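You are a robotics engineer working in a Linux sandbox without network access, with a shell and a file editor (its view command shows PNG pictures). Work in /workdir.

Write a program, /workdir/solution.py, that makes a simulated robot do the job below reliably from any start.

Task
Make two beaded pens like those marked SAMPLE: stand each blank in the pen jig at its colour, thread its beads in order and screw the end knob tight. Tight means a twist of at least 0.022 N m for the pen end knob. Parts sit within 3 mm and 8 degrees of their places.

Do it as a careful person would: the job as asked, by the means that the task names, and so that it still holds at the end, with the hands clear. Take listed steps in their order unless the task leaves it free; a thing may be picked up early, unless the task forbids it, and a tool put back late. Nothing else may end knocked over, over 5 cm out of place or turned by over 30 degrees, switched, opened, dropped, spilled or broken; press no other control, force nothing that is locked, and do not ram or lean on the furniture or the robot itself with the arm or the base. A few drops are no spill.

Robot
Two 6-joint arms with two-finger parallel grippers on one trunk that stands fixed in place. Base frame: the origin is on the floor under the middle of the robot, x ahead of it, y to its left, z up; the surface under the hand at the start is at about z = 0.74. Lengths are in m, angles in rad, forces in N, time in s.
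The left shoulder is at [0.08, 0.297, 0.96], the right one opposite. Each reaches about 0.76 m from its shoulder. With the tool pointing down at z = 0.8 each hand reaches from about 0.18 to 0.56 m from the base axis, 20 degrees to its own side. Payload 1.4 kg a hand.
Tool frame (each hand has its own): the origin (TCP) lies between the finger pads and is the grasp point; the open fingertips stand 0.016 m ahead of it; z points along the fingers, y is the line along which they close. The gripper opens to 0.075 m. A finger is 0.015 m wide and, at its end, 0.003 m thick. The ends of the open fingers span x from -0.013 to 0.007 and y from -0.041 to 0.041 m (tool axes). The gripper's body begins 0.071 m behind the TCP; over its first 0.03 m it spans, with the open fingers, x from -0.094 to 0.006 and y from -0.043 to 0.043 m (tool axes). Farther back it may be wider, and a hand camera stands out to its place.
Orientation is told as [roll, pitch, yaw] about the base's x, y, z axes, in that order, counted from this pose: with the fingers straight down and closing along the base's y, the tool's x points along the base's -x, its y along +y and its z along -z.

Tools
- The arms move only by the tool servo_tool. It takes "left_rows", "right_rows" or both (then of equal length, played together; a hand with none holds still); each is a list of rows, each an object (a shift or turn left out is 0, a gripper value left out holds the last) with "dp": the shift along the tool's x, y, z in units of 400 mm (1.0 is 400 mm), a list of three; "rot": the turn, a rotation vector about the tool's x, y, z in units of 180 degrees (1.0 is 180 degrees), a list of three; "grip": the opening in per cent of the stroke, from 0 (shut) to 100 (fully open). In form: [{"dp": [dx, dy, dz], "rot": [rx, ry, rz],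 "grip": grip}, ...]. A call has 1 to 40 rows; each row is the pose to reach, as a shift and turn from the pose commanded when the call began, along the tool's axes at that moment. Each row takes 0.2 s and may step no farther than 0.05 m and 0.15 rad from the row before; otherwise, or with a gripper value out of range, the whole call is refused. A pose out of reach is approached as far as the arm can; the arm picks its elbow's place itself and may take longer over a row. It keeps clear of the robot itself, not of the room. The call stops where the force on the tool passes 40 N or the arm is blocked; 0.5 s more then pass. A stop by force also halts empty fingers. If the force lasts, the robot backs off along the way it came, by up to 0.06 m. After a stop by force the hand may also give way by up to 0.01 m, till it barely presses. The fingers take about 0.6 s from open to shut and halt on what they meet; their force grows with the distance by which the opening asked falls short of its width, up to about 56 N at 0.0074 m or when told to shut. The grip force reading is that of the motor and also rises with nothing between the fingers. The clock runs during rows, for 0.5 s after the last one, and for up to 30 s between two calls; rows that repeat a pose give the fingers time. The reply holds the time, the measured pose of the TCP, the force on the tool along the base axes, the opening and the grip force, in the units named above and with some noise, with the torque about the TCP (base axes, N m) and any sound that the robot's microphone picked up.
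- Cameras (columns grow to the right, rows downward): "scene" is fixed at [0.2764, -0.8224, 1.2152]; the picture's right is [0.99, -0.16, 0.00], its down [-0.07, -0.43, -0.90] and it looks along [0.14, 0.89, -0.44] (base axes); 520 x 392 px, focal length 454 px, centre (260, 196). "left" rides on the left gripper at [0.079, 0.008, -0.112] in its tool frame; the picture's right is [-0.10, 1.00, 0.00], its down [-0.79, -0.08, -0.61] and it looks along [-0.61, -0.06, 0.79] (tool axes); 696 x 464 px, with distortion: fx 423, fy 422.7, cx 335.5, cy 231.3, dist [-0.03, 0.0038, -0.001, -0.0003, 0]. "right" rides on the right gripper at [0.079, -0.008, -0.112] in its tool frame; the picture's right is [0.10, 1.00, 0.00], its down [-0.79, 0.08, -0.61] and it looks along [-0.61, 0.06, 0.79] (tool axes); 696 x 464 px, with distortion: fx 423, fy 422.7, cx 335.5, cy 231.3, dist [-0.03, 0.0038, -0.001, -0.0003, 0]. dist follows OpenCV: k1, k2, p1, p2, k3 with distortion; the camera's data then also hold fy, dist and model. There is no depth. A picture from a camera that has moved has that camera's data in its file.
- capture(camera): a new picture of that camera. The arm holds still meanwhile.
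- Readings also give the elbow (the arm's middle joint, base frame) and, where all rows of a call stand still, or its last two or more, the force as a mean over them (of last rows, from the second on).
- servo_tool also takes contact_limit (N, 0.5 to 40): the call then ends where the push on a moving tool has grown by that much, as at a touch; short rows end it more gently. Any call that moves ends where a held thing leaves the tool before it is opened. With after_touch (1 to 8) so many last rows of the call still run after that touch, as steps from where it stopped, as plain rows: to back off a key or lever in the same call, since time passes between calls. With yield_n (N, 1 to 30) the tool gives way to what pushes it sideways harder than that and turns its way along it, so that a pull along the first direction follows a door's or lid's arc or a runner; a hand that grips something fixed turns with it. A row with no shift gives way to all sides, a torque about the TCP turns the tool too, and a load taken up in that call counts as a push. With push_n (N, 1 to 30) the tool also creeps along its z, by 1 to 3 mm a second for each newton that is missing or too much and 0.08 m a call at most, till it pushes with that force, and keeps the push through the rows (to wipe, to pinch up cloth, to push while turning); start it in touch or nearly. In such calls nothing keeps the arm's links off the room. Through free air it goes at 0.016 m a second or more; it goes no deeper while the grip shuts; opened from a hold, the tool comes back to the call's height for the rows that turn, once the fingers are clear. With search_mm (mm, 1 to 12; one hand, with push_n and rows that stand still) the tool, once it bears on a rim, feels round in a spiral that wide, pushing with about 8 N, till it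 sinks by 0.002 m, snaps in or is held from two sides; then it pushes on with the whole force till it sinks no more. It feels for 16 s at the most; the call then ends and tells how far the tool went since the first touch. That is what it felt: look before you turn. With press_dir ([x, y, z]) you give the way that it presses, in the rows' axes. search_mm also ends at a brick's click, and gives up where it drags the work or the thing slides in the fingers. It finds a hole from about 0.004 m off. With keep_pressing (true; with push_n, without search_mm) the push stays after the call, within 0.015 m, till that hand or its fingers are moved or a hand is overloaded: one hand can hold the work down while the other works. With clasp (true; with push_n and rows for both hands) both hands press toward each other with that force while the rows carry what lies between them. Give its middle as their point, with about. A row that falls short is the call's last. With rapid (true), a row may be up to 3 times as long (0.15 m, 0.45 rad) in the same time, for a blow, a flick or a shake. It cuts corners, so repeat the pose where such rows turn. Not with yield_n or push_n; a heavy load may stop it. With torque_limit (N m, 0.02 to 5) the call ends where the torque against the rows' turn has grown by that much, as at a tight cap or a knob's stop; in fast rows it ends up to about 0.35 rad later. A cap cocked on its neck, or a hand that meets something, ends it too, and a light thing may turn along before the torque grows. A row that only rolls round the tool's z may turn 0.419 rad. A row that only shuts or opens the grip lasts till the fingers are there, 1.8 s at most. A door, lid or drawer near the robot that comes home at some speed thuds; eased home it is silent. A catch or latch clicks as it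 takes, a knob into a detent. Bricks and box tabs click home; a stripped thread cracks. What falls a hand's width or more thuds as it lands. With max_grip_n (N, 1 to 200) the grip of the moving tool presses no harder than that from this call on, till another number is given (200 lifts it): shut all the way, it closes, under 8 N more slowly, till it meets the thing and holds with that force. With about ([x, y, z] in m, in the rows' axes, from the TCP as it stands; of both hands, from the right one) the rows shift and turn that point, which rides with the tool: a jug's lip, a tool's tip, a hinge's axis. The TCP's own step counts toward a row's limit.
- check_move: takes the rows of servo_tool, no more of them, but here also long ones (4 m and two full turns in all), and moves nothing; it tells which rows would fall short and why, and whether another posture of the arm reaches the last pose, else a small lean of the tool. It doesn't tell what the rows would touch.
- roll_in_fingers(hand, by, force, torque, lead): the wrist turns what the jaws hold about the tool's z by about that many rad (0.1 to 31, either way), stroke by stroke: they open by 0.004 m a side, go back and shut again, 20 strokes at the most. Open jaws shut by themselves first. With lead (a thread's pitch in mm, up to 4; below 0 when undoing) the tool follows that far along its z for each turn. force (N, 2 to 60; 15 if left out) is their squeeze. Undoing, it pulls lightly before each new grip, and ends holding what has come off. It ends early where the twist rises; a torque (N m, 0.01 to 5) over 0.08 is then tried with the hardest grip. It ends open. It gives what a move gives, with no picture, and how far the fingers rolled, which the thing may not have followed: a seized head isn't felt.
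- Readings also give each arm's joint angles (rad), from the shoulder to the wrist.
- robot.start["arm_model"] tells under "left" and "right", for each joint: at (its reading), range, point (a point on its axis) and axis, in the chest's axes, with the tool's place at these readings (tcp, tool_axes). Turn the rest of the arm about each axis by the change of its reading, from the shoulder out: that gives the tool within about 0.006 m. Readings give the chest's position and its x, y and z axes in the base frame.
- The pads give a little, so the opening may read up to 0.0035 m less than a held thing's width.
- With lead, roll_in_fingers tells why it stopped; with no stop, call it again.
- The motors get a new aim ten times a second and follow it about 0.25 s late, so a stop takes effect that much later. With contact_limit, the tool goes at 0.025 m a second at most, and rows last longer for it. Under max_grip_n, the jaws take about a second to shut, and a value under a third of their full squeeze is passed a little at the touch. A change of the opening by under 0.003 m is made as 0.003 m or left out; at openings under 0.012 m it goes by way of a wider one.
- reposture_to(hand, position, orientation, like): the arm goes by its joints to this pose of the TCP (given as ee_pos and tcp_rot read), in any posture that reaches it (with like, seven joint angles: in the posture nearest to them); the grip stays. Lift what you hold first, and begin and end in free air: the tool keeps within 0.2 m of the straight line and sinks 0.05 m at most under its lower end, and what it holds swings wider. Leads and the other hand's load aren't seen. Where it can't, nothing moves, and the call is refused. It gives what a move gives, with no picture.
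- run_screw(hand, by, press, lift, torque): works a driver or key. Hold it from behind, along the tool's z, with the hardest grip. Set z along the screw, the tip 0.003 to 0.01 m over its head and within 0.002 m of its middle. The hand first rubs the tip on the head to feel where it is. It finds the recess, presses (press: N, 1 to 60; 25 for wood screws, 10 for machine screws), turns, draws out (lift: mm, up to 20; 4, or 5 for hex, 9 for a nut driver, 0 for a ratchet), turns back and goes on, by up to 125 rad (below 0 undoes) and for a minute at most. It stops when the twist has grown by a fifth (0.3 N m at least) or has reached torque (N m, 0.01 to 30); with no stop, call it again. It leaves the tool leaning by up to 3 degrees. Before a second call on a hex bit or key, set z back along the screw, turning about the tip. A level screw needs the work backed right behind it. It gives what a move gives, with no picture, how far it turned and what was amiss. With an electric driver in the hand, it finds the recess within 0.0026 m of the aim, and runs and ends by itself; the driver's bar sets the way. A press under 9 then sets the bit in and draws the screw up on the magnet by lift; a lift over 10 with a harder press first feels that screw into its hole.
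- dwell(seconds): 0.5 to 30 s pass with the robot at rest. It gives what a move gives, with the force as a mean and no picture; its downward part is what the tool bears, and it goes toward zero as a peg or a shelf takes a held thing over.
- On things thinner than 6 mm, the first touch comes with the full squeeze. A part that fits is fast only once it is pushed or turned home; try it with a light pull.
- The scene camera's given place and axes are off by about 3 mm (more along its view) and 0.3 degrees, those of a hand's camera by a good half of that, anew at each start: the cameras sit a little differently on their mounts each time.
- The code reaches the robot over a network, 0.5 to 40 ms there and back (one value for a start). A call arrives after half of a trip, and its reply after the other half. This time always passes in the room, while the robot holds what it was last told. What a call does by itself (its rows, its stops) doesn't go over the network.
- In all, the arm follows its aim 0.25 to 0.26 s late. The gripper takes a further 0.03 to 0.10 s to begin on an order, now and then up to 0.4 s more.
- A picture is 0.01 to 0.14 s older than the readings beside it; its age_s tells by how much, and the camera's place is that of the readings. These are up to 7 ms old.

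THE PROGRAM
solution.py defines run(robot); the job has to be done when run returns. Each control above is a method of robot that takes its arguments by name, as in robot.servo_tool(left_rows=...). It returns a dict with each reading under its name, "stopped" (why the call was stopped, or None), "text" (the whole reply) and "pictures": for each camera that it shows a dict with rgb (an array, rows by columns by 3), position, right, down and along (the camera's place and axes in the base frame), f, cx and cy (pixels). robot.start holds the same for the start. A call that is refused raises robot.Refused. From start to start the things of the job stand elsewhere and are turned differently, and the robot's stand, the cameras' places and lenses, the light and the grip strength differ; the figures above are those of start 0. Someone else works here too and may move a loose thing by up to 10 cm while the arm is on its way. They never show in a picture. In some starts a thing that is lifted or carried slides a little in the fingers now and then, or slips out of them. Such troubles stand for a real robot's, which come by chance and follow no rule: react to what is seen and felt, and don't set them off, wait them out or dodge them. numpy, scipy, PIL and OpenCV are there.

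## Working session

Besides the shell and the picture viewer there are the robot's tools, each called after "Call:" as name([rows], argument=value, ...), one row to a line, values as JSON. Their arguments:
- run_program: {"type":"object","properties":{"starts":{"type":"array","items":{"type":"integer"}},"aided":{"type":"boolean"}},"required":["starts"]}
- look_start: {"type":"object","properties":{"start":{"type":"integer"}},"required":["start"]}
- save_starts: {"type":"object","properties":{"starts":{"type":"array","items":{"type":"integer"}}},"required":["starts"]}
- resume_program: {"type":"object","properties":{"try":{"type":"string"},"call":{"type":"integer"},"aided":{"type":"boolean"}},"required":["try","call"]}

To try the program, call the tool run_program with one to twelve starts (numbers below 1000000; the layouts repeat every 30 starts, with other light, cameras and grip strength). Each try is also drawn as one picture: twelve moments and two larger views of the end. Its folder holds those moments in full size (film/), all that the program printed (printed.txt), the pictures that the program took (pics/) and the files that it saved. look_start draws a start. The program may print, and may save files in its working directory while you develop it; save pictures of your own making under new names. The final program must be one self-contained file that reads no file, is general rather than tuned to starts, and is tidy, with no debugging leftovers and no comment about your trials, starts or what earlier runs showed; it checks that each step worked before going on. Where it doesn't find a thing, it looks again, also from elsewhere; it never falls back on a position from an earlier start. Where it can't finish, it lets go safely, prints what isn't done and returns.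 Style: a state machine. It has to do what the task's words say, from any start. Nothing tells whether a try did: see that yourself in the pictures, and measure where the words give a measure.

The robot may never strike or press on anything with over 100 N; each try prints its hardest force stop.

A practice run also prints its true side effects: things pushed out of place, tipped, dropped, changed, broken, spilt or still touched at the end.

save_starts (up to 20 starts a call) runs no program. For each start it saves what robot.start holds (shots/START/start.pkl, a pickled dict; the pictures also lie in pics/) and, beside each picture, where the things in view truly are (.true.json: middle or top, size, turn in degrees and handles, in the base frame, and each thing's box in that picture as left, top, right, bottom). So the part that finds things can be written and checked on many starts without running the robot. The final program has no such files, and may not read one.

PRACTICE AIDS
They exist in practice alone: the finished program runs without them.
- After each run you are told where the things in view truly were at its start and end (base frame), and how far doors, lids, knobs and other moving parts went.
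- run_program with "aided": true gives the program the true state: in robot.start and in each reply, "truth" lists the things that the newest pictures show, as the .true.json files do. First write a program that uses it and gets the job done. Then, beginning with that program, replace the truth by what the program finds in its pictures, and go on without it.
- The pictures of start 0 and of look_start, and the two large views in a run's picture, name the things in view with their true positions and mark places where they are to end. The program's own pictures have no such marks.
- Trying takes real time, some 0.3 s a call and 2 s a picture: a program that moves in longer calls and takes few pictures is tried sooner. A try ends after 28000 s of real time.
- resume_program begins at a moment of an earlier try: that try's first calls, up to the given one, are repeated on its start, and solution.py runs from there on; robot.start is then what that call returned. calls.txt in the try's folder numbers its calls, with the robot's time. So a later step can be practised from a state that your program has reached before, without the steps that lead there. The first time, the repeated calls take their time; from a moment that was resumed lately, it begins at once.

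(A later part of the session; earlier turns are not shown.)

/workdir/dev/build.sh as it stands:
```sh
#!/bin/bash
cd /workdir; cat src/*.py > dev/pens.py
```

```bash
cd /workdir; cmp solution.py dev/sol_070.py && echo same; wc -l src/*; cat src/80_job*
```

```text
same
    40 src/00_head.py
   101 src/10_geom.py
   235 src/20_arm.py
   340 src/30_rig.py
   134 src/40_calib.py
   302 src/50_parts.py
   405 src/60_scene.py
   281 src/70_plan.py
   140 src/75_look.py
   675 src/80_job.py
  2653 total

# ---------------------------------------------------------------- the job

PATIENCE = 5            # setbacks of one step before its pen is given up
SQUEEZE = 18.0
ROD_SLOPES = (-8, 3, 14, 26)        # degrees, at which the rod's tip is best watched
NUDGES = np.array([0, 0, 1.2, -1.2, 2.4, -2.4]) * MM        # how far ahead of the rod to aim, one try after the other
TWIST = 0.045           # N m at which a stroke on the knob ends; tight is 0.022


class State(enum.Enum):
    SURVEY = 'survey'
    CHOOSE = 'choose'
    INSPECT = 'inspect'
    SEARCH = 'search'
    PICK = 'pick'
    SET_DOWN = 'set_down'
    STAND = 'stand'
    THREAD = 'thread'
    START_KNOB = 'start_knob'
    TEST_KNOB = 'test_knob'
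    TIGHTEN = 'tighten'
    RECOVER = 'recover'
    FINISH = 'finish'
    DONE = 'done'


class Job:
    """The state machine. Each state is a method that returns the next state or raises a Setback."""

    def __init__(self, robot):
        self.rig = Rig(robot)
        self.scene = Scene()
        self.planner = Planner(self.rig, self.scene)
        self.state = State.SURVEY
        self.recipes = {}       # what each sample bears, from the collar up
        self.tight = set()
        self.setbacks = collections.Counter()
        self.step = None        # the pen in work, and how many parts it has; -1 before its blank stands
        self.part = None        # the loose part that is to be picked
        self.hand = None
        self.held = None        # the part in that hand: its pose in tool axes, the end that goes first at -z
        self.facing = None      # the tool's axes for bringing it to the jig
        self.exits = {}         # the shift that takes a hand out of a narrow place
        self.tours = 0
        self.searched = False   # the nooks have been looked into since the last survey
        self.errands = []       # parts that have to be moved away from the jig while it is empty, each with its step
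        self.retried = False    # the held part has had its second go at the jig
        self.misses = 0         # how often the held knob has missed the thread
        self.seated = None      # the tool's pose with the held knob on the rod, while the pen may hang on it

    def advance(self):
        try:
            self.state = getattr(self, self.state.value)()
        except (Setback, self.rig.robot.Refused) as trouble:
            print(f'{self.state.value}: {trouble}')
            self.setbacks[self.step] += 1
            hopeless = self.setbacks[self.step] > PATIENCE + 2 or self.setbacks[None] >= PATIENCE
            self.state = State.FINISH if hopeless else State.RECOVER

    # ------------------------------------------------------------ states

    def survey(self):
        """Look the table over with both hands; the first time, also calibrate and read the samples."""
        rig, scene = self.rig, self.scene
        views = self.tour()
        if not self.recipes:
            calibrate(rig.hands, views)
            scene.find_fixtures(views)
        scene.find_loose(views)
        self.searched = False
        if not self.recipes:
            self.recipes = {name: scene.read_sample(name, self.look_at(origin + 0.075 * UP, (10, 22), (0.2, 0.25, 0.3)) + views)
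                            + [KNOB] for name, origin in scene.samples.items()}
        steps = {kind: (name, recipe.index(kind)) for name, recipe in self.recipes.items() for kind in recipe}
        self.errands = [(part, steps[part.kind]) for part in scene.parts
                        if not scene.pens and part.kind in steps and self.setbacks[steps[part.kind]] < 2
                        and self.planner.hemmed_in(part, steps[part.kind][0], self.recipes)]
        return State.CHOOSE

    def choose(self):
        """After the errands both blanks come first, then all beads, then the knobs."""
        self.part = None
        if self.errands:
            self.part, self.step = self.errands.pop()
            return State.INSPECT
        steps = [(name, self.scene.progress(name)) for name in BLANKS if name not in self.tight]
        steps = [step for step in steps if self.setbacks[step] < PATIENCE]
        if not steps:
            return State.FINISH

        def urgency(step):
            left = len(self.recipes[step[0]]) - step[1]
            return step[1] >= 0, left <= 1, self.setbacks[step], left

        self.step = min(steps, key=urgency)
        return State.TIGHTEN if self.step[1] == len(self.recipes[self.step[0]]) else State.INSPECT

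    def inspect(self):
        """Look closely at the likeliest part till one proves to be of the wanted kind."""
        scene, kind = self.scene, self.wanted
        group = LOOKALIKES if kind in LOOKALIKES else (kind,)
        guesses = [part for part in scene.parts if part.kind is kind or part.kind in group and not part.checked]
        if not guesses:
            if self.setbacks[self.step] and not (self.searched or kind.blank):
                return State.SEARCH
            raise Setback(f'no {kind.name} is in view')
        guess = max(guesses, key=lambda part: (part.kind is kind, part is self.part,
                                               part.quality + 0.5 * ((part.kind in PALE) == (kind in PALE))))
        focus, views = guess.pose.p + 0.02 * UP * (kind.blank and guess.upright), []
        for count in (2, 4):
            views = self.look_at(focus, (40, 28, 55, 70, 82), (0.17, 0.2, 0.24, 0.3), count, views)
            fits = [scene.locate_blank(guess, views)] if kind.blank else [scene.locate(k, guess.pose.p, views) for k in group]
            found = sorted(filter(None, fits), key=lambda part: -part.claim - 0.1 * (part.kind is guess.kind))
            if found and found[0].upright and all(rival.claim < found[0].claim - 0.2 for rival in found[1:]):
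                break
        scene.parts.remove(guess)
        if not found:
            if guess.quality > 1.0:
                raise Setback(f'the {guess.kind.name} is no longer where it was')
            return State.INSPECT
        self.part = found[0]
        self.part.checked = True
        scene.parts.append(self.part)
        return State.PICK if self.part.kind is kind else State.INSPECT

    def search(self):
        """Look for the wanted part on and around the blocks, till it shows clearly."""
        scene, kind, found = self.scene, self.wanted, []
        for places in scene.nooks(kind):
            with contextlib.suppress(NoView):
                views = self.look_at(places.mean(0), (55, 40, 70, 82), (0.2, 0.24, 0.3))
                found += distinct(scene.locate(kind, place, views) for place in places)
            if any(part.quality > 1.25 for part in found):
                break
        scene.parts += distinct(found)
        self.searched = True
        return State.INSPECT

    def pick(self):
        rig, scene, part = self.rig, self.scene, self.part
        grasp, entry = self.approach(part)
        hand = self.hand = grasp.hand
        hold = Pose(np.zeros(3), part.pose.R).inverse() @ grasp.pose
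        views = [rig.look(hand.name)]
        solids, height = scene.tall_solids(part), scene.seat(part)[2]
        self.exits[hand] = entry
        rig.settle(hand, (follow_loose(part, views, solids, height) @ hold).shifted(0.022 * UP), 0.0015, 0.008, 1)
        views.append(rig.look(hand.name))
        part.pose = follow_loose(part, views, solids, height)
        rise = 0.0
        for _ in range(3):
            for _ in range(3):
                goal = rig.settle(hand, (part.pose @ hold).shifted(rise * UP), 0.0008, 0.012, 4)
                views.append(rig.look(hand.name))
                aimed, part.pose = part.pose, follow_loose(part, views, solids, height)
                if norm(part.pose.p - aimed.p) < 0.002:
                    break
            surplus = (hand.pose.apply(GRIP) - goal.apply(GRIP))[2]
            if surplus > 0.0012:
                rig.glide(hand, hand.aim.shifted(-surplus * UP), step=0.002)
            rig.relax(hand)
            rig.grip(hand, 0, max_grip_n=SQUEEZE)
            excess = hand.gap + 0.8 * MM - grasp.width
            outward = (hand.pose.local(part.pose.p) - hold.inverse().p)[::2].max() * (not part.kind.blank)
            if abs(excess) < 0.0018 and outward < 0.0045 + 0.5 * rise + 0.0005 * self.setbacks[self.step]:
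                break
            rig.grip(hand, grasp.gap)
            rise += 0.002 * (excess > 0.0018)       # something low was caught as well
            views.clear()
        else:
            raise Setback(f'the fingers did not close on the {part.kind.name} as expected')
        scene.parts.remove(part)
        seat = squared_up(part.kind, hand.pose.inverse() @ part.pose)
        self.take(Part(part.kind, Pose(seat.p, seat.R @ rot_x(math.pi * (grasp.end > 0)))))
        self.exits[hand] = lift_of(part) * UP
        self.withdraw(hand)
        self.retried, self.misses = False, 0
        self.check_hold([rig.look(hand.name)])
        return self.onward()

    def set_down(self):
        """Rest the held part on the table, to be grasped anew."""
        rig, hand = self.rig, self.hand
        pose, placed = self.planner.set_down(hand, self.held, self.name)
        self.park(rig.other(hand))
        self.go(hand, pose.shifted(0.04 * UP))
        rig.settle(hand, pose.shifted(0.007 * UP), 0.002, tries=2)
        self.exits[hand] = 0.05 * UP
        rig.glide(hand, hand.aim.shifted(-0.009 * UP), step=0.002)
        self.let_go()
        self.scene.parts.append(placed)
        self.setbacks[self.step] += 0.5
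        return State.CHOOSE

    def stand(self):
        """Stand the held blank in the jig."""
        rig, scene, hand, name = self.rig, self.scene, self.hand, self.name
        hole = scene.holes[name]
        depth = JIG_TOP - STANDING - BLANK_FOOT
        posts = self.bring(hole, depth, hole + 0.035 * UP, (25, 38))
        for height in (0.01, 0.007, 0.007):
            rig.settle(hand, self.hover(hole, height), 0.001, tries=4)
            side = self.watch(posts)[1]
            hole = find_marks([RINGS[name]], scene.holes[name], [side], [self.outline], across(side, hole)).pose.p
            if norm((self.foot - hole)[:2]) < 0.002 and angle_between(hand.pose.R @ self.held.axis, UP) < 2.5 * DEG:
                break
        self.exits[hand] = 0.07 * UP
        rig.glide(hand, self.sunk(hole, depth + 0.003), step=0.004, contact_limit=22)
        if hole[2] - self.foot[2] < depth - 0.015:
            raise Setback(f'the {name} blank did not go into the jig')
        scene.pens[name] = []
        self.exits[hand] = -BACK_OFF * ahead(self.facing) + 0.01 * UP
        self.let_go()
        return self.check_pen()

    def thread(self):
        """Put the held bead on the rod, take it well down and let it slide the rest of the way."""
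        rig, hand = self.rig, self.hand
        tip = self.scene.on_axis(self.name, TIP)
        posts = self.bring(tip, self.descent, tip, ROD_SLOPES)
        for attempt, nudge in enumerate(NUDGES):
            if attempt % 2:
                any(posts)      # watch from another side, if there is one
            tip = self.line_up(self.find_rod(tip, posts), posts, nudge * ahead(self.facing))
            if rig.glide(hand, self.sunk(tip, 0.0075), step=0.002):
                raise Setback(f'the {hand.name} hand was stopped at the rod')
            seen, quality = self.see_tip(tip, self.watch(posts, threaded=True), 0.005)
            if quality > 0.4 and tip[2] - self.foot[2] > 0.004 and norm((self.foot - seen)[:2]) < 0.0022:
                break
            rig.glide(hand, self.hover(tip, 0.022), step=0.005)
        else:
            raise Setback(f'the {self.held.kind.name} does not go on the rod')
        self.exits[hand] = 0.05 * UP
        rig.glide(hand, self.sunk(tip, self.descent), step=0.004)
        self.scene.pens[self.name].append(self.held.kind)
        self.exits[hand] = -BACK_OFF * ahead(self.facing) + 0.01 * UP
        self.let_go()
        return self.check_pen()

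    def start_knob(self):
        """Set the held knob on the rod and give it a first turn."""
        rig, hand = self.rig, self.hand
        tip = self.scene.on_axis(self.name, TIP)
        posts = self.bring(tip, self.descent, tip, ROD_SLOPES)
        self.ease_on(self.find_rod(tip, posts), posts, NUDGES[self.misses % len(NUDGES)] * ahead(self.facing))
        rig.glide(hand, self.seated, step=0.002)
        self.park(rig.other(hand))
        centre = (hand.pose @ self.held.pose).p
        yaws = headings_from(hand, hand.aim, centre, Space(self.scene.tall_solids(self.name)), self.planner.resting(hand))
        rig.send({hand: [hand.joints_for(hand.aim.turned(rot_z(yaw), centre), 0) for yaw in yaws]})
        self.seated = hand.aim
        return State.TEST_KNOB

    def test_knob(self):
        """Lift the knob a little: if it has taken the thread, the pen comes along, and the knob can be let go."""
        rig, hand, beads = self.rig, self.hand, self.scene.pens[self.name]

        def find_bead(*places):
            view = rig.look(hand.name)
            fits = [find_marks(beads[-1:], place, [view], [self.outline], across(view, place)) for place in places]
            return view, max(fits, key=lambda fit: fit.quality).pose.p

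        rig.glide(hand, self.seated, step=0.002)
        low, (_, left) = hand.pose, find_bead(self.foot - (beads[-1].height / 2 + 0.004) * UP)
        for _ in range(6):
            if hand.pose.p[2] < low.p[2] + 0.006:
                rig.glide(hand, hand.aim.shifted(0.004 * UP), step=0.002)
        lifted = hand.pose.apply(low.local(left))
        view, seen = find_bead(lifted, left)
        from_lifted, from_left = norm(view.project(np.array([lifted, left])) - view.project(seen))
        if lifted[2] - left[2] > 0.004 and from_left < from_lifted:
            self.seated, self.misses = None, self.misses + 1
            if self.misses % len(NUDGES):
                return State.START_KNOB
            raise Setback('the knob does not take the thread')
        rig.glide(hand, self.seated, step=0.002)
        self.exits[hand], thuds = 0.035 * UP, rig.thuds
        beads.append(KNOB)
        self.let_go()
        if rig.thuds > thuds:
            beads.pop()
            raise Setback('the knob fell off the rod')
        return State.CHOOSE

    def tighten(self):
        """One hand holds the barrel while the other turns the knob, stroke by stroke, till the twist ends two strokes."""
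        rig, scene, name = self.rig, self.scene, self.name
        hand, pitch, first, last, hold = self.planner.screwing(name)
        self.park(hand)
        self.hold_barrel(rig.other(hand), hold)
        top = scene.pens[name][-2]
        marks = [lowered(top, 0.011 + top.height / 2), KNOB]
        centre = scene.on_axis(name, scene.stack_top(name, -1) + 0.011)
< truncated lines 308-371 >
...acks[self.step] > 2 or not self.held.kind.blank
            return State.SET_DOWN if spent else self.onward()
        if self.step and KNOB not in self.scene.pens.get(self.name, [KNOB]):
            self.take_stock()
        return State.SURVEY

    def finish(self):
        """Put down what is still held and take the hands away."""
        for _ in range(3):
            for hand in self.rig.hands:
                with contextlib.suppress(Setback, self.rig.robot.Refused):
                    if self.seated:
                        self.test_knob()
                    self.park(hand)
                    if self.held and hand is self.hand:
                        self.set_down()
        return State.DONE

    def report(self):
        for name in BLANKS:
            if name not in self.scene.pens:
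                print(f'Not done: the {name} blank does not stand in the jig.')
            elif name not in self.tight:
                missing = ', '.join(kind.name for kind in self.recipes[name][len(self.scene.pens[name]):])
                print(f'Not done: the {name} pen ' + (f'lacks {missing}.' if missing else 'is not screwed tight.'))
            else:
                print(f'The {name} pen is done.')

    # ------------------------------------------------------------ moving

    @property
    def name(self):
        return self.step[0]

    @property
    def wanted(self):
        name, count = self.step
        return BLANKS[name] if count < 0 else self.recipes[name][count]

    def onward(self):
        """The state that comes next for the held part."""
        kind = self.held.kind
        self.facing = self.planner.facing(self.hand, self.held, self.name)
        if self.facing is None or not (kind.blank or self.name in self.scene.pens):
            return State.SET_DOWN
        return State.STAND if kind.blank else State.START_KNOB if kind is KNOB else State.THREAD

    def withdraw(self, hand):
        if hand in self.exits:
            shift = self.exits.pop(hand)
            poses = (hand.aim.shifted(share * shift) for share in np.linspace(0, 1, 8)[1:])
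            poses = list(itertools.takewhile(lambda pose: hand.joints_for(pose, 0.01) is not None, poses))
            stopped = poses and self.rig.glide(hand, *poses)
            if stopped:
                raise Setback(f'the {hand.name} hand was stopped: {stopped}')

    def travel(self, hand, q, gap=None):
        self.withdraw(hand)
        self.rig.anchor(hand)
        if norm(q - hand.told) > 0.002 and not self.rig.travel(hand, q, self.scene.space(), gap):
            raise Setback(f'no free way for the {hand.name} hand')

    def go(self, hand, pose, gap=None):
        self.travel(hand, hand.reach(pose), gap)

    def park(self, hand):
        self.travel(hand, hand.rest)
        self.rig.anchor(hand)

    def approach(self, part):
        """Bring open fingers near a part for the best grasp that the arms may reach; after setbacks, for another one.

        Returns the grasp and the shift that is left."""
        rig, grasps = self.rig, self.planner.grasps(part, self.name)
        tried = list(itertools.islice(grasps, int(self.setbacks[self.step] / 2)))
        for grasp in itertools.chain(itertools.islice(grasps, 6), tried):
            hand, pose = grasp.hand, grasp.pose.shifted(part.pose.p)
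            entry = 0.025 * UP - 0.05 * ahead(pose.R) if part.kind.blank and part.upright else 0.05 * UP
            self.park(rig.other(hand))
            self.withdraw(hand)
            rig.anchor(hand)
            if rig.travel(hand, hand.reach(pose.shifted(entry)), self.scene.space(), grasp.gap) and rig.allows(hand, [hand.reach(pose)]):
                return grasp, entry
        raise Setback(f'the fingers cannot get at the {part.kind.name}')

    def take(self, part):
        """Note what the working hand holds."""
        self.held, self.seated = part, None
        if part is None:
            self.hand.load = np.zeros((0, 4))
        elif part.kind.blank:
            self.hand.load = np.array([(*part.pose.apply(z * UP), 0.006) for z in np.arange(BLANK_FOOT + 0.005, BLANK_TIP, 0.009)])
        else:
            self.hand.load = np.array([(*part.pose.p, norm(part.kind.points).max())])

    def let_go(self):
        self.rig.grip(self.hand, self.hand.gap + 0.015)
        self.take(None)
        self.withdraw(self.hand)

    def hold_barrel(self, hand, hold):
        """Grip the pen's barrel, feeling for the depth at which the fingers reach it but miss the beads."""
        rig, blank = self.rig, BLANKS[self.name]
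        origin, forward = self.scene.on_axis(self.name, STANDING), ahead(hold.R)
        entry = 0.01 * UP - BACK_OFF * forward
        self.go(hand, hold.shifted(entry), 0.036)
        seen = find_marks([stub(blank)], origin, [rig.look(hand.name)], free=hold.R * [0, 1, 0]).pose.p
        hold = hold.shifted(seen - origin)
        self.exits[hand] = entry
        rig.glide(hand, hold.shifted(0.008 * UP), step=0.006)
        for _ in range(4):
            rig.settle(hand, hold, 0.001, 0.008, 3)
            rig.grip(hand, 0, max_grip_n=22)
            surplus = hand.gap + MM - 2 * blank.radius
            if abs(surplus) < 0.0012:
                return
            rig.grip(hand, 0.036)
            hold = hold.shifted(-math.copysign(0.003, surplus) * forward)
        raise Setback(f'the fingers did not close on the {self.name} barrel')

    # ------------------------------------------------------------ looking

    def tour(self):
        """Pictures from both hands along the survey poses, turned a little differently each round."""
        rig = self.rig
        if self.tours:
            for hand in rig.hands:
                self.park(hand)
        turn = (0, 6, -6)[self.tours % 3]
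        self.tours += 1

        def stop(hand, index):
            x, y, z, yaw, pitch, roll = SURVEY[(index + 7 * (hand is rig.right)) % len(SURVEY)]
            return hand.solve(Pose(np.array([x, y * hand.side, z]),
                                   attitude(*np.radians([(yaw + turn) * hand.side, pitch, roll * hand.side]))))

        views = []
        rig.move_together({rig.left: stop(rig.left, 0)}, {rig.left: FULL_GAP})
        for index in range(len(SURVEY)):
            if rig.move_together({hand: stop(hand, index) for hand in rig.hands}, dict.fromkeys(rig.hands, FULL_GAP)):
                raise Setback('a hand was stopped while looking round')
            views += [rig.look(hand.name) for hand in rig.hands]
        return views

    def look_at(self, point, slopes, ranges, count=2, views=()):
        """Pictures of a point from different sides, at these slopes (degrees) and ranges; the first of each is best."""
        rig = self.rig
        views = list(views)

        def merit(sight, reach):
            apart = min([angle_between(sight, point - view.camera.p) for view in views] + [1.2])
            return apart - 4 * reach - 0.8 * abs(math.asin(-sight[2]) - slopes[0] * DEG) if apart > 0.25 else None

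        for hand in sorted(rig.hands, key=lambda hand: -hand.side * point[1]):
            self.park(rig.other(hand))
            self.withdraw(hand)
            while len(views) < count:
                posts = rig.viewpoints(hand, point, self.scene.space(), merit, ranges, np.radians(slopes))
                if not any(self.visit(hand, posts)):
                    break
                views.append(rig.look(hand.name))
            if len(views) == count:
                break
        if not views:
            raise NoView('there is no place to look from')
        return views

    def visit(self, hand, posts):
        """Take a hand to one after the other of these viewpoints, skipping those near an earlier one; yields whether it got there."""
        self.rig.anchor(hand)
        tried = []
        for q in itertools.islice(posts, 300):
            eye = (hand.pose_at(q) @ hand.mount).p
            if len(tried) < 12 and all(norm(eye - old) > (0.07 if reached else 0.02) for old, reached in tried):
                tried.append((eye, self.rig.travel(hand, q, self.scene.space(), FULL_GAP, detours=0)))
                yield tried[-1][1]

    def check_hold(self, views, threaded=False):
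        if self.hand.gap < 0.002 or follow_held(self.held, self.hand, views, threaded).quality < 0.6 * self.held.kind.least:
            raise Setback(f'the {self.held.kind.name} is not held as it should be')

    def check_pen(self):
        """See with both hands that the last part is where it belongs."""
        views = [self.rig.look(hand.name) for hand in self.rig.hands]
        if not self.scene.shows_part(self.name, self.step[1], views):
            self.take_stock()
            if self.scene.progress(self.name) <= self.step[1]:
                raise Setback(f'the {self.wanted.name} is not on its place')
        return State.CHOOSE

    def take_stock(self):
        """Look closely at the pen in work and strike out what it does not bear."""
        scene, name = self.scene, self.name
        views = self.look_at(scene.on_axis(name, scene.stack_top(name) - 0.01), (12, 25), (0.19, 0.23, 0.28), 3)
        while name in scene.pens and scene.shows_part(name, len(scene.pens[name]) - 1, views) is False:
            if scene.pens[name]:
                scene.pens[name].pop()
            else:
                del scene.pens[name]

    # ------------------------------------------------------------ lining up

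    @property
    def lead(self):
        """The end of the held part that goes first, in tool axes."""
        kind = self.held.kind
        return self.held.pose.apply((BLANK_FOOT if kind.blank else -kind.height / 2) * UP)

    @property
    def foot(self):
        return self.hand.pose.apply(self.lead)

    @property
    def descent(self):
        """How far the hand takes a part down the rod."""
        return min(0.025, TIP - self.scene.stack_top(self.name) - 0.002)

    @property
    def outline(self):
        return (self.hand.pose @ self.held.pose).apply(self.held.kind.points)

    def hover(self, spot, height):
        """The tool pose at which the held part stands upright this high over a spot."""
        R = swing(self.facing @ self.held.axis, UP) @ self.facing
        return Pose(spot + height * UP - R @ self.lead, R)

    def sunk(self, spot, depth):
        """The aim that takes the held part straight down to this depth below a spot."""
        return self.hand.aim.shifted((spot[2] - self.foot[2] - depth) * UP)

    def bring(self, spot, depth, focus, slopes):
        """Carry the held part over a spot and set the other hand to watch it go down by depth. Returns further posts."""
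        rig, hand = self.rig, self.hand
        self.go(hand, self.hover(spot, 0.028))
        self.exits[hand] = 0.03 * UP
        tool = self.hover(spot, 0)
        outline = (tool @ self.held.pose).apply(self.held.kind.points)
        others = [hole for name, hole in self.scene.holes.items() if name != self.name] + list(self.scene.samples.values())

        def merit(sight, reach):
            finger = tool.apply(finger_corners(hand.gap, -np.sign(sight @ tool.R[:, 1]), 0, 2))
            sideways = np.cross(unit(level(sight)), UP)
            return (2.5 * min(share_in_view(outline, finger, sight), 0.6) + 2 * min(abs(sideways @ ahead(tool.R)), 0.75)
                    + 25 * min(0.025, *(abs(sideways @ (pen - spot)) for pen in others)) - 5 * reach)

        work = [tool.shifted(rise * UP - back * ahead(tool.R))
                for rise, back in ((0, 0), (0.028, 0), (-depth, 0), (0.01 - depth, BACK_OFF))]
        posts = rig.viewpoints(rig.other(hand), focus, self.scene.space(), merit, (0.2, 0.24, 0.28, 0.34), np.radians(slopes), work)
        posts = (reached and rig.allows(hand, list(map(hand.reach, work))) for reached in self.visit(rig.other(hand), posts))
        if not any(posts):
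            raise Setback('there is no place to watch from')
        return posts

    def watch(self, posts, threaded=False):
        """The working hand's picture and the watching hand's, which has to show the fingertips; both correct the held part's pose."""
        rig, hand = self.rig, self.hand
        while True:
            own, side = rig.look(hand.name), rig.look(rig.other(hand).name)
            if side.inside(side.project(hand.pose.p), 20) and register(side, hand, self.outline):
                self.check_hold([own, side], threaded)
                return [own, side]
            if not any(posts):
                raise Setback(f'the {hand.name} hand is not seen from the side')

    def see_tip(self, tip, views, reach, rise=0.0):
        marks = rod_marks(self.scene.pens[self.name], TIP - self.scene.stack_top(self.name))
        return find_tip(marks, tip, views, self.outline, reach, rise)

    def find_rod(self, tip, posts):
        """Hold the part well over the place where the rod's tip should be. Returns where it is seen."""
        self.rig.settle(self.hand, self.hover(tip, 0.013), 0.002, 0.008, 2)
        for spare in (2, 1, 0):
            seen, quality = self.see_tip(level(tip) + TIP * UP, self.watch(posts), 0.011, 0.006)
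            if quality > 0.85 or not (spare and any(posts)):
                break
        if quality < 0.6:
            raise Setback(f'the rod of the {self.name} pen is not seen')
        return seen

    def follow_tip(self, tip, posts):
        views = self.watch(posts)
        sightings = (self.see_tip(tip, views, reach) for reach in (0.003, 0.011))
        return next((seen for seen, quality in sightings if quality > 0.6), tip)

    def line_up(self, tip, posts, aside):
        """Bring the held bead just over the rod, but for a shift aside. Returns where the rod's tip is seen."""
        for _ in range(3):
            self.rig.settle(self.hand, self.hover(tip + aside, 0.0035), 0.0005)
            tip = self.follow_tip(tip, posts)
            if norm((self.foot - tip - aside)[:2]) < 0.0009:
                break
        return tip

    def ease_on(self, tip, posts, aside):
        """Lower the held knob on the rod in small steps, starting over wherever it strays while it is still clear.

        A knob that takes the thread off centre jerks the pen, which can jam a bead."""
        rig, hand = self.rig, self.hand
        for leeway in np.linspace(0.55, 1.1, 10) * MM:
            rig.settle(hand, self.hover(tip + aside, 0.0048), 0.0004, spare=0.003)
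            tip = self.follow_tip(tip, posts)
            self.seated = self.sunk(tip, 0.0055)
            for q in rig.line(hand, hand.aim, self.seated, MM):
                miss = self.foot - tip - aside
                if miss[2] < 0.001:
                    return
                if miss[2] > 0.0022 and norm(miss[:2]) > leeway:
                    break
                rig.send({hand: [q]})
            else:
                return


def run(robot):
    job = Job(robot)
    while job.state is not State.DONE:
        job.advance()
    job.report()
```

```bash
cd /workdir; cat src/75_look*; cat dev/knob5.py; cat dev/go.sh; cat dev/ed.py
```

```text
# ---------------------------------------------------------------- close looks

def across(view, point):
    """The two directions in which a picture shows a point move, as columns."""
    return swing(UP, point - view.camera.p) @ SIDEWAYS


def far_finger(view, tool):
    return 1 if tool.local(view.camera.p)[1] < 0 else -1


def register(view, hand, outline):
    """Shift a watching camera till the model of a hand's fingertips covers them. False if they do not show."""
    tool, gap = view.tools[hand.name]
    hidden = view.cover(2, but=[(hand.name, -1), (hand.name, 1)])
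    patches = [Patch(view, tool, Kind('fingertip', BLACK, finger_corners(gap, sign, 0, 2), bores=(), cut=(-1,)),
                     hidden | view.mask([outline] * (sign == far_finger(view, tool)), 4), 0.014) for sign in (-1, 1)]
    fit = track(patches, tool, 0.01, trust=0.06, free=across(view, tool.p))
    view.shift(tool.p - fit.pose.p)
    return fit.score > 0.25


def near_cover(book, eye):
    """The cover of a book that is turned to an eye; the pale pages beside it may not show."""
    return dataclasses.replace(book, points=book.points[book.points[:, 1] * eye[1] > 0], bores=())


def follow_held(part, hand, views, threaded):
    """Fit a part that a hand holds; its pose is given, and corrected, in the tool's axes.

    The hand's own picture comes first and fixes the line on which the part lies. A watching camera tells
    its place on that line, and is shifted by what is left over, so that it measures from the part itself."""
    tool, own = hand.pose, views[0]
    kind = dataclasses.replace(part.kind, bores=()) if threaded else part.kind
    pose = tool @ part.pose
    front = dataclasses.replace(kind, colour=ANY_COLOUR) if part.kind in PALE else kind
    side = dataclasses.replace(kind, colour=Contrast, ribbed=False) if kind.colour is WHITE else kind

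    def refit(patches, pose, reach, trust, stretch=np.eye(3)):
        """Fit what one picture shows: a shift across its sight line and, of a blank, the lean about that line."""
        axes = patches[0].frame.R
        spin = heading(axes[:, 2] @ pose.R) * kind.blank
        return track(patches, Pose(pose.p, pose.R @ rot_z(spin)), reach, (0.05 * kind.blank, 0, 0), trust, stretch @ axes @ SIDEWAYS)

    patches = [Patch(own, pose, front, own.cover(1), 0.011)]
    fit = refit(patches, pose, 0.005, 0.15)
    pose = fit.pose
    for view in views[1:]:
        hidden = view.cover(1, but=[(hand.name, far_finger(view, tool))])
        flat, ray = across(view, pose.p), unit(pose.p - own.camera.p)
        slant = flat @ flat.T @ ray
        stretch = np.eye(3) + (0.4 + 1.6 * kind.blank) * np.outer(slant, slant)
        shapes = [side] + [near_cover(side, pose.local(view.camera.p))] * (part.kind is BOOK)
        seen = refit([Patch(view, pose, shape, hidden, 0.013 + 0.01 * kind.blank) for shape in shapes], pose, 0.006, 0.08, stretch).pose
        pose = pose.turned(swing(pose.R[:, 2], seen.R[:, 2]), tool.apply(GRIP))
        offset = flat @ flat.T @ (seen.p - pose.p)
        slide = offset @ slant / (slant @ slant + 0.1)
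        slide *= (0.6 + 0.4 * (abs(slide) > 0.004)) * (norm(offset - slide * slant) < 0.0012 + 0.4 * kind.blank * norm(offset))
        pose = pose.shifted(slide * ray)
        view.shift(slide * slant - offset)
        patches += [Patch(view, pose, shape, hidden, 0.011) for shape in shapes]
        pose = track(patches, pose, 0.001, trust=0.5).pose
    part.pose = tool.inverse() @ pose
    return fit


def squared_up(kind, pose):
    """A part's pose in tool axes once the pads have shut on it and turned it flat against them."""
    if kind.points is BALL:
        return pose.shifted([0, -pose.p[1], 0])
    closing = pose.R[1]
    kept = np.eye(3)[abs(closing).argmax()] if kind.square or abs(closing[2]) > 0.7 else np.array([1, 1, 0])
    grip = pose.local(GRIP)[2] * UP * kind.blank
    pose = pose.turned(swing(pose.R @ (closing * kept), [0, 1, 0]), pose.apply(grip))
    return pose.shifted([0, -pose.apply(grip)[1], 0])


def share_in_view(outline, finger, sight):
    """How much of a held part shows beside the finger in front of it, seen along a sight line."""
    part, cover = (cv2.convexHull(np.float32(points @ swing(UP, sight)[:, :2] / MM)) for points in (outline, finger))
    return 1 - cv2.intersectConvexConvex(part, cover)[0] / cv2.contourArea(part)


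def follow_loose(part, views, solids, height):
    """Fit a resting part again from the pictures of the hand that comes for it, if they show it.

    The nearest has the last word; along its sight line, the height at which the part should rest counts for half."""
    standing = part.kind.blank and part.upright
    kind = stub(part.kind) if standing else part.kind
    if kind is KNOB:        # it mirrors the dark fingers
        kind = dataclasses.replace(kind, colour=ANY_COLOUR)
    patches = patches_of(kind, part.pose.p, views, solids, margin=0.022)
    if not patches:
        return part.pose
    tilt = 0 if part.upright else 0.08
    fit = track(patches, part.pose, 0.008, (tilt, tilt, 0.08 * kind.square), 0.12)
    near, far = (track(patches[:1], fit.pose, reach, trust=0.0009 / reach, free=patches[0].frame.R @ SIDEWAYS) for reach in (0.006, 0.018))
    near = far if far.quality > max(near.quality + 0.4, 1.0) else near
    if max(fit.quality, near.quality) < kind.least:
        raise Setback(f'the {kind.name} is no longer where it was')
    ray = patches[0].frame.R[:, 2]
    return near.pose.shifted(0.5 * ray * (height - near.pose.p[2]) * ray[2] / max(ray[2] ** 2, 0.3) * (not kind.blank))


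def lowered(kind, drop):
    """A kind of part about an origin that lies so far above its middle."""
    return dataclasses.replace(kind, points=kind.points - drop * UP, bores=())


def rod_marks(beads, free):
    """What shows of a pen near the rod's tip, as kinds with their origin at that tip."""
    marks = [rod_piece(-length, 0, cut=(-1,)) for length in (min(free, 0.03), 0.005)]
    return marks + [lowered(kind, free + kind.height / 2) for kind in beads[-1:] if free < 0.012]


def find_tip(marks, tip, views, in_front, reach, rise):
    """The rod's tip, within reach beside and rise above or below a point, and how well the last view shows the rod there."""
    beyond = rod_piece(0.0015, 0.006)
    patches = [[Patch(view, Pose(tip, NO_TURN), kind, view.cover(1) | view.mask([in_front], 2), reach + 0.006)
                for kind in [beyond] + marks] for view in views]

    def doubt(positions, rotations):
        goes_on = np.mean([np.maximum(own[0].match(positions, rotations)[0], 0) for own in patches], 0)
        return 0.4 * goes_on + 0.0006 / reach * np.log1p((norm(positions - tip) / (3 * MM)) ** 2 / 2)

    guesses = [pose for high in np.arange(-rise, rise + MM, 2 * MM) for pose in scatter(tip + high * UP, reach, MM)]
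    pose = fit_pose([patch for own in patches for patch in own[1:]], guesses, np.diag([MM, MM, min(rise, MM)]), doubt=doubt).pose
    score, seen = np.mean([patch.match(pose.p[None], pose.R[None]) for patch in patches[-1][1:]], 0)
    return pose.p, score[0] / max(seen[0], 0.35)


def find_marks(marks, point, views, in_front=(), free=np.eye(3), reach=0.007):
    """Fit upright shapes that share one origin near a point; in_front are the corners of what may hide them."""
    prior = Pose(point, NO_TURN)
    patches = []
    for view in views:
        hidden = view.cover(1) | view.mask(in_front, 2)
        patches += [Patch(view, prior, kind, hidden, max(reach, 0.007) + 0.004) for kind in marks]
    return track(patches, prior, reach, trust=0.0006 / reach, free=free)
import sys;sys.path.insert(0,'/workdir/dev')
import exp_knob
from exp_knob import *
def jam(self,nx,ny):
    rig, hand = self.rig, self.hand
    tip = self.scene.on_axis(self.name, TIP)
    posts=self.bring(tip, self.descent, tip, ROD_SLOPES)
    for k in range(4):
        self.ease_on(self.find_rod(tip,posts),posts,np.array([nx,ny,0])*MM*(1-.15*k));rig.glide(hand,self.seated,step=.002)
        b=state(self);say('on',*b[1][-3:],'zig%.1f'%b[2])
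        if b[0][-1]['centre'][2]<.917: break
        rig.glide(hand,hand.aim.shifted(.015*UP),step=.004)
    self.exits[hand]=.035*UP;self.scene.pens[self.name].append(KNOB);self.let_go();self.park(rig.other(hand));self.park(hand)
    self.state=State.TIGHTEN;self.step=(self.name,6)
    open('ck/jam.pkl','wb').write(trace_dev.dumps((self,rig.robot.calls)));say('calls',rig.robot.calls)
    return b
def make(ck,nx,ny):
  def f(self):
    b=jam(self,nx,ny);rig=self.rig
    if b[2]<2: return
    hand,pitch,first,last,hold=self.planner.screwing(self.name);self.hand=hand
    say(hand.name,np.degrees([pitch,first,last]))
    centre=self.scene.on_axis(self.name,.896)
    for force,roll in((18,0),(40,0),(40,8),(200,8)):
        d=level(np.array(b[0][-2]['centre'])-b[0][-1]['centre']);mid=(first+last)/2
        yaw=np.clip(mid+wrap(2*(heading(d)+math.pi/2-mid))/2,last,first)
        R=attitude(yaw,pitch);side=R[:,1]*np.sign(R[:,1]@d);R=rot_exp(np.cross(UP,side)*roll*DEG)@R
        self.go(hand,holding(centre+.04*UP,R),.034);self.exits[hand]=.04*UP
        view=rig.look(hand.name);c=find_marks([self.scene.pens[self.name][-2]],centre,[view],free=across(view,centre),reach=.011).pose.p
        rig.settle(hand,holding(c,R),.001,.006,3);rig.relax(hand);rig.grip(hand,0,max_grip_n=force);rig.robot.dwell(seconds=2);g=hand.gap;m=state(self)
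        rig.grip(hand,.034);self.withdraw(hand);b=state(self)
        say(force,roll,'off%.0f'%(angle_between(side,d)/DEG),'gap%.1f'%(g*1e3),*m[1][-3:],'>',*b[1][-3:],'zig%.1f'%b[2])
        if b[2]<1.5: break
  return lambda robot: exp_knob.main(robot,'/workdir/runs/'+ck,f)
#!/bin/bash
# go.sh [checkpoint|-] [until-expression]
cd /workdir; sh dev/build.sh
R=None; [ -n "$1" ] && [ "$1" != "-" ] && R="'$(ls /workdir/runs/$1)'"
cat > solution.py <<EOT
import sys;sys.path.insert(0,'/workdir/dev')
import trace_dev
def run(robot):
    trace_dev.main(robot,resume=$R,until=lambda j:${2:-False},quick=${3:-False})
EOT
python -c "import solution"
def sub(f,a,b,n=1):
    import glob
    f=glob.glob(f'/workdir/src/{f}*')[0] if f[0].isdigit() else f
    s=open(f).read();assert s.count(a)==n,(f,a,s.count(a));open(f,'w').write(s.replace(a,b))
```

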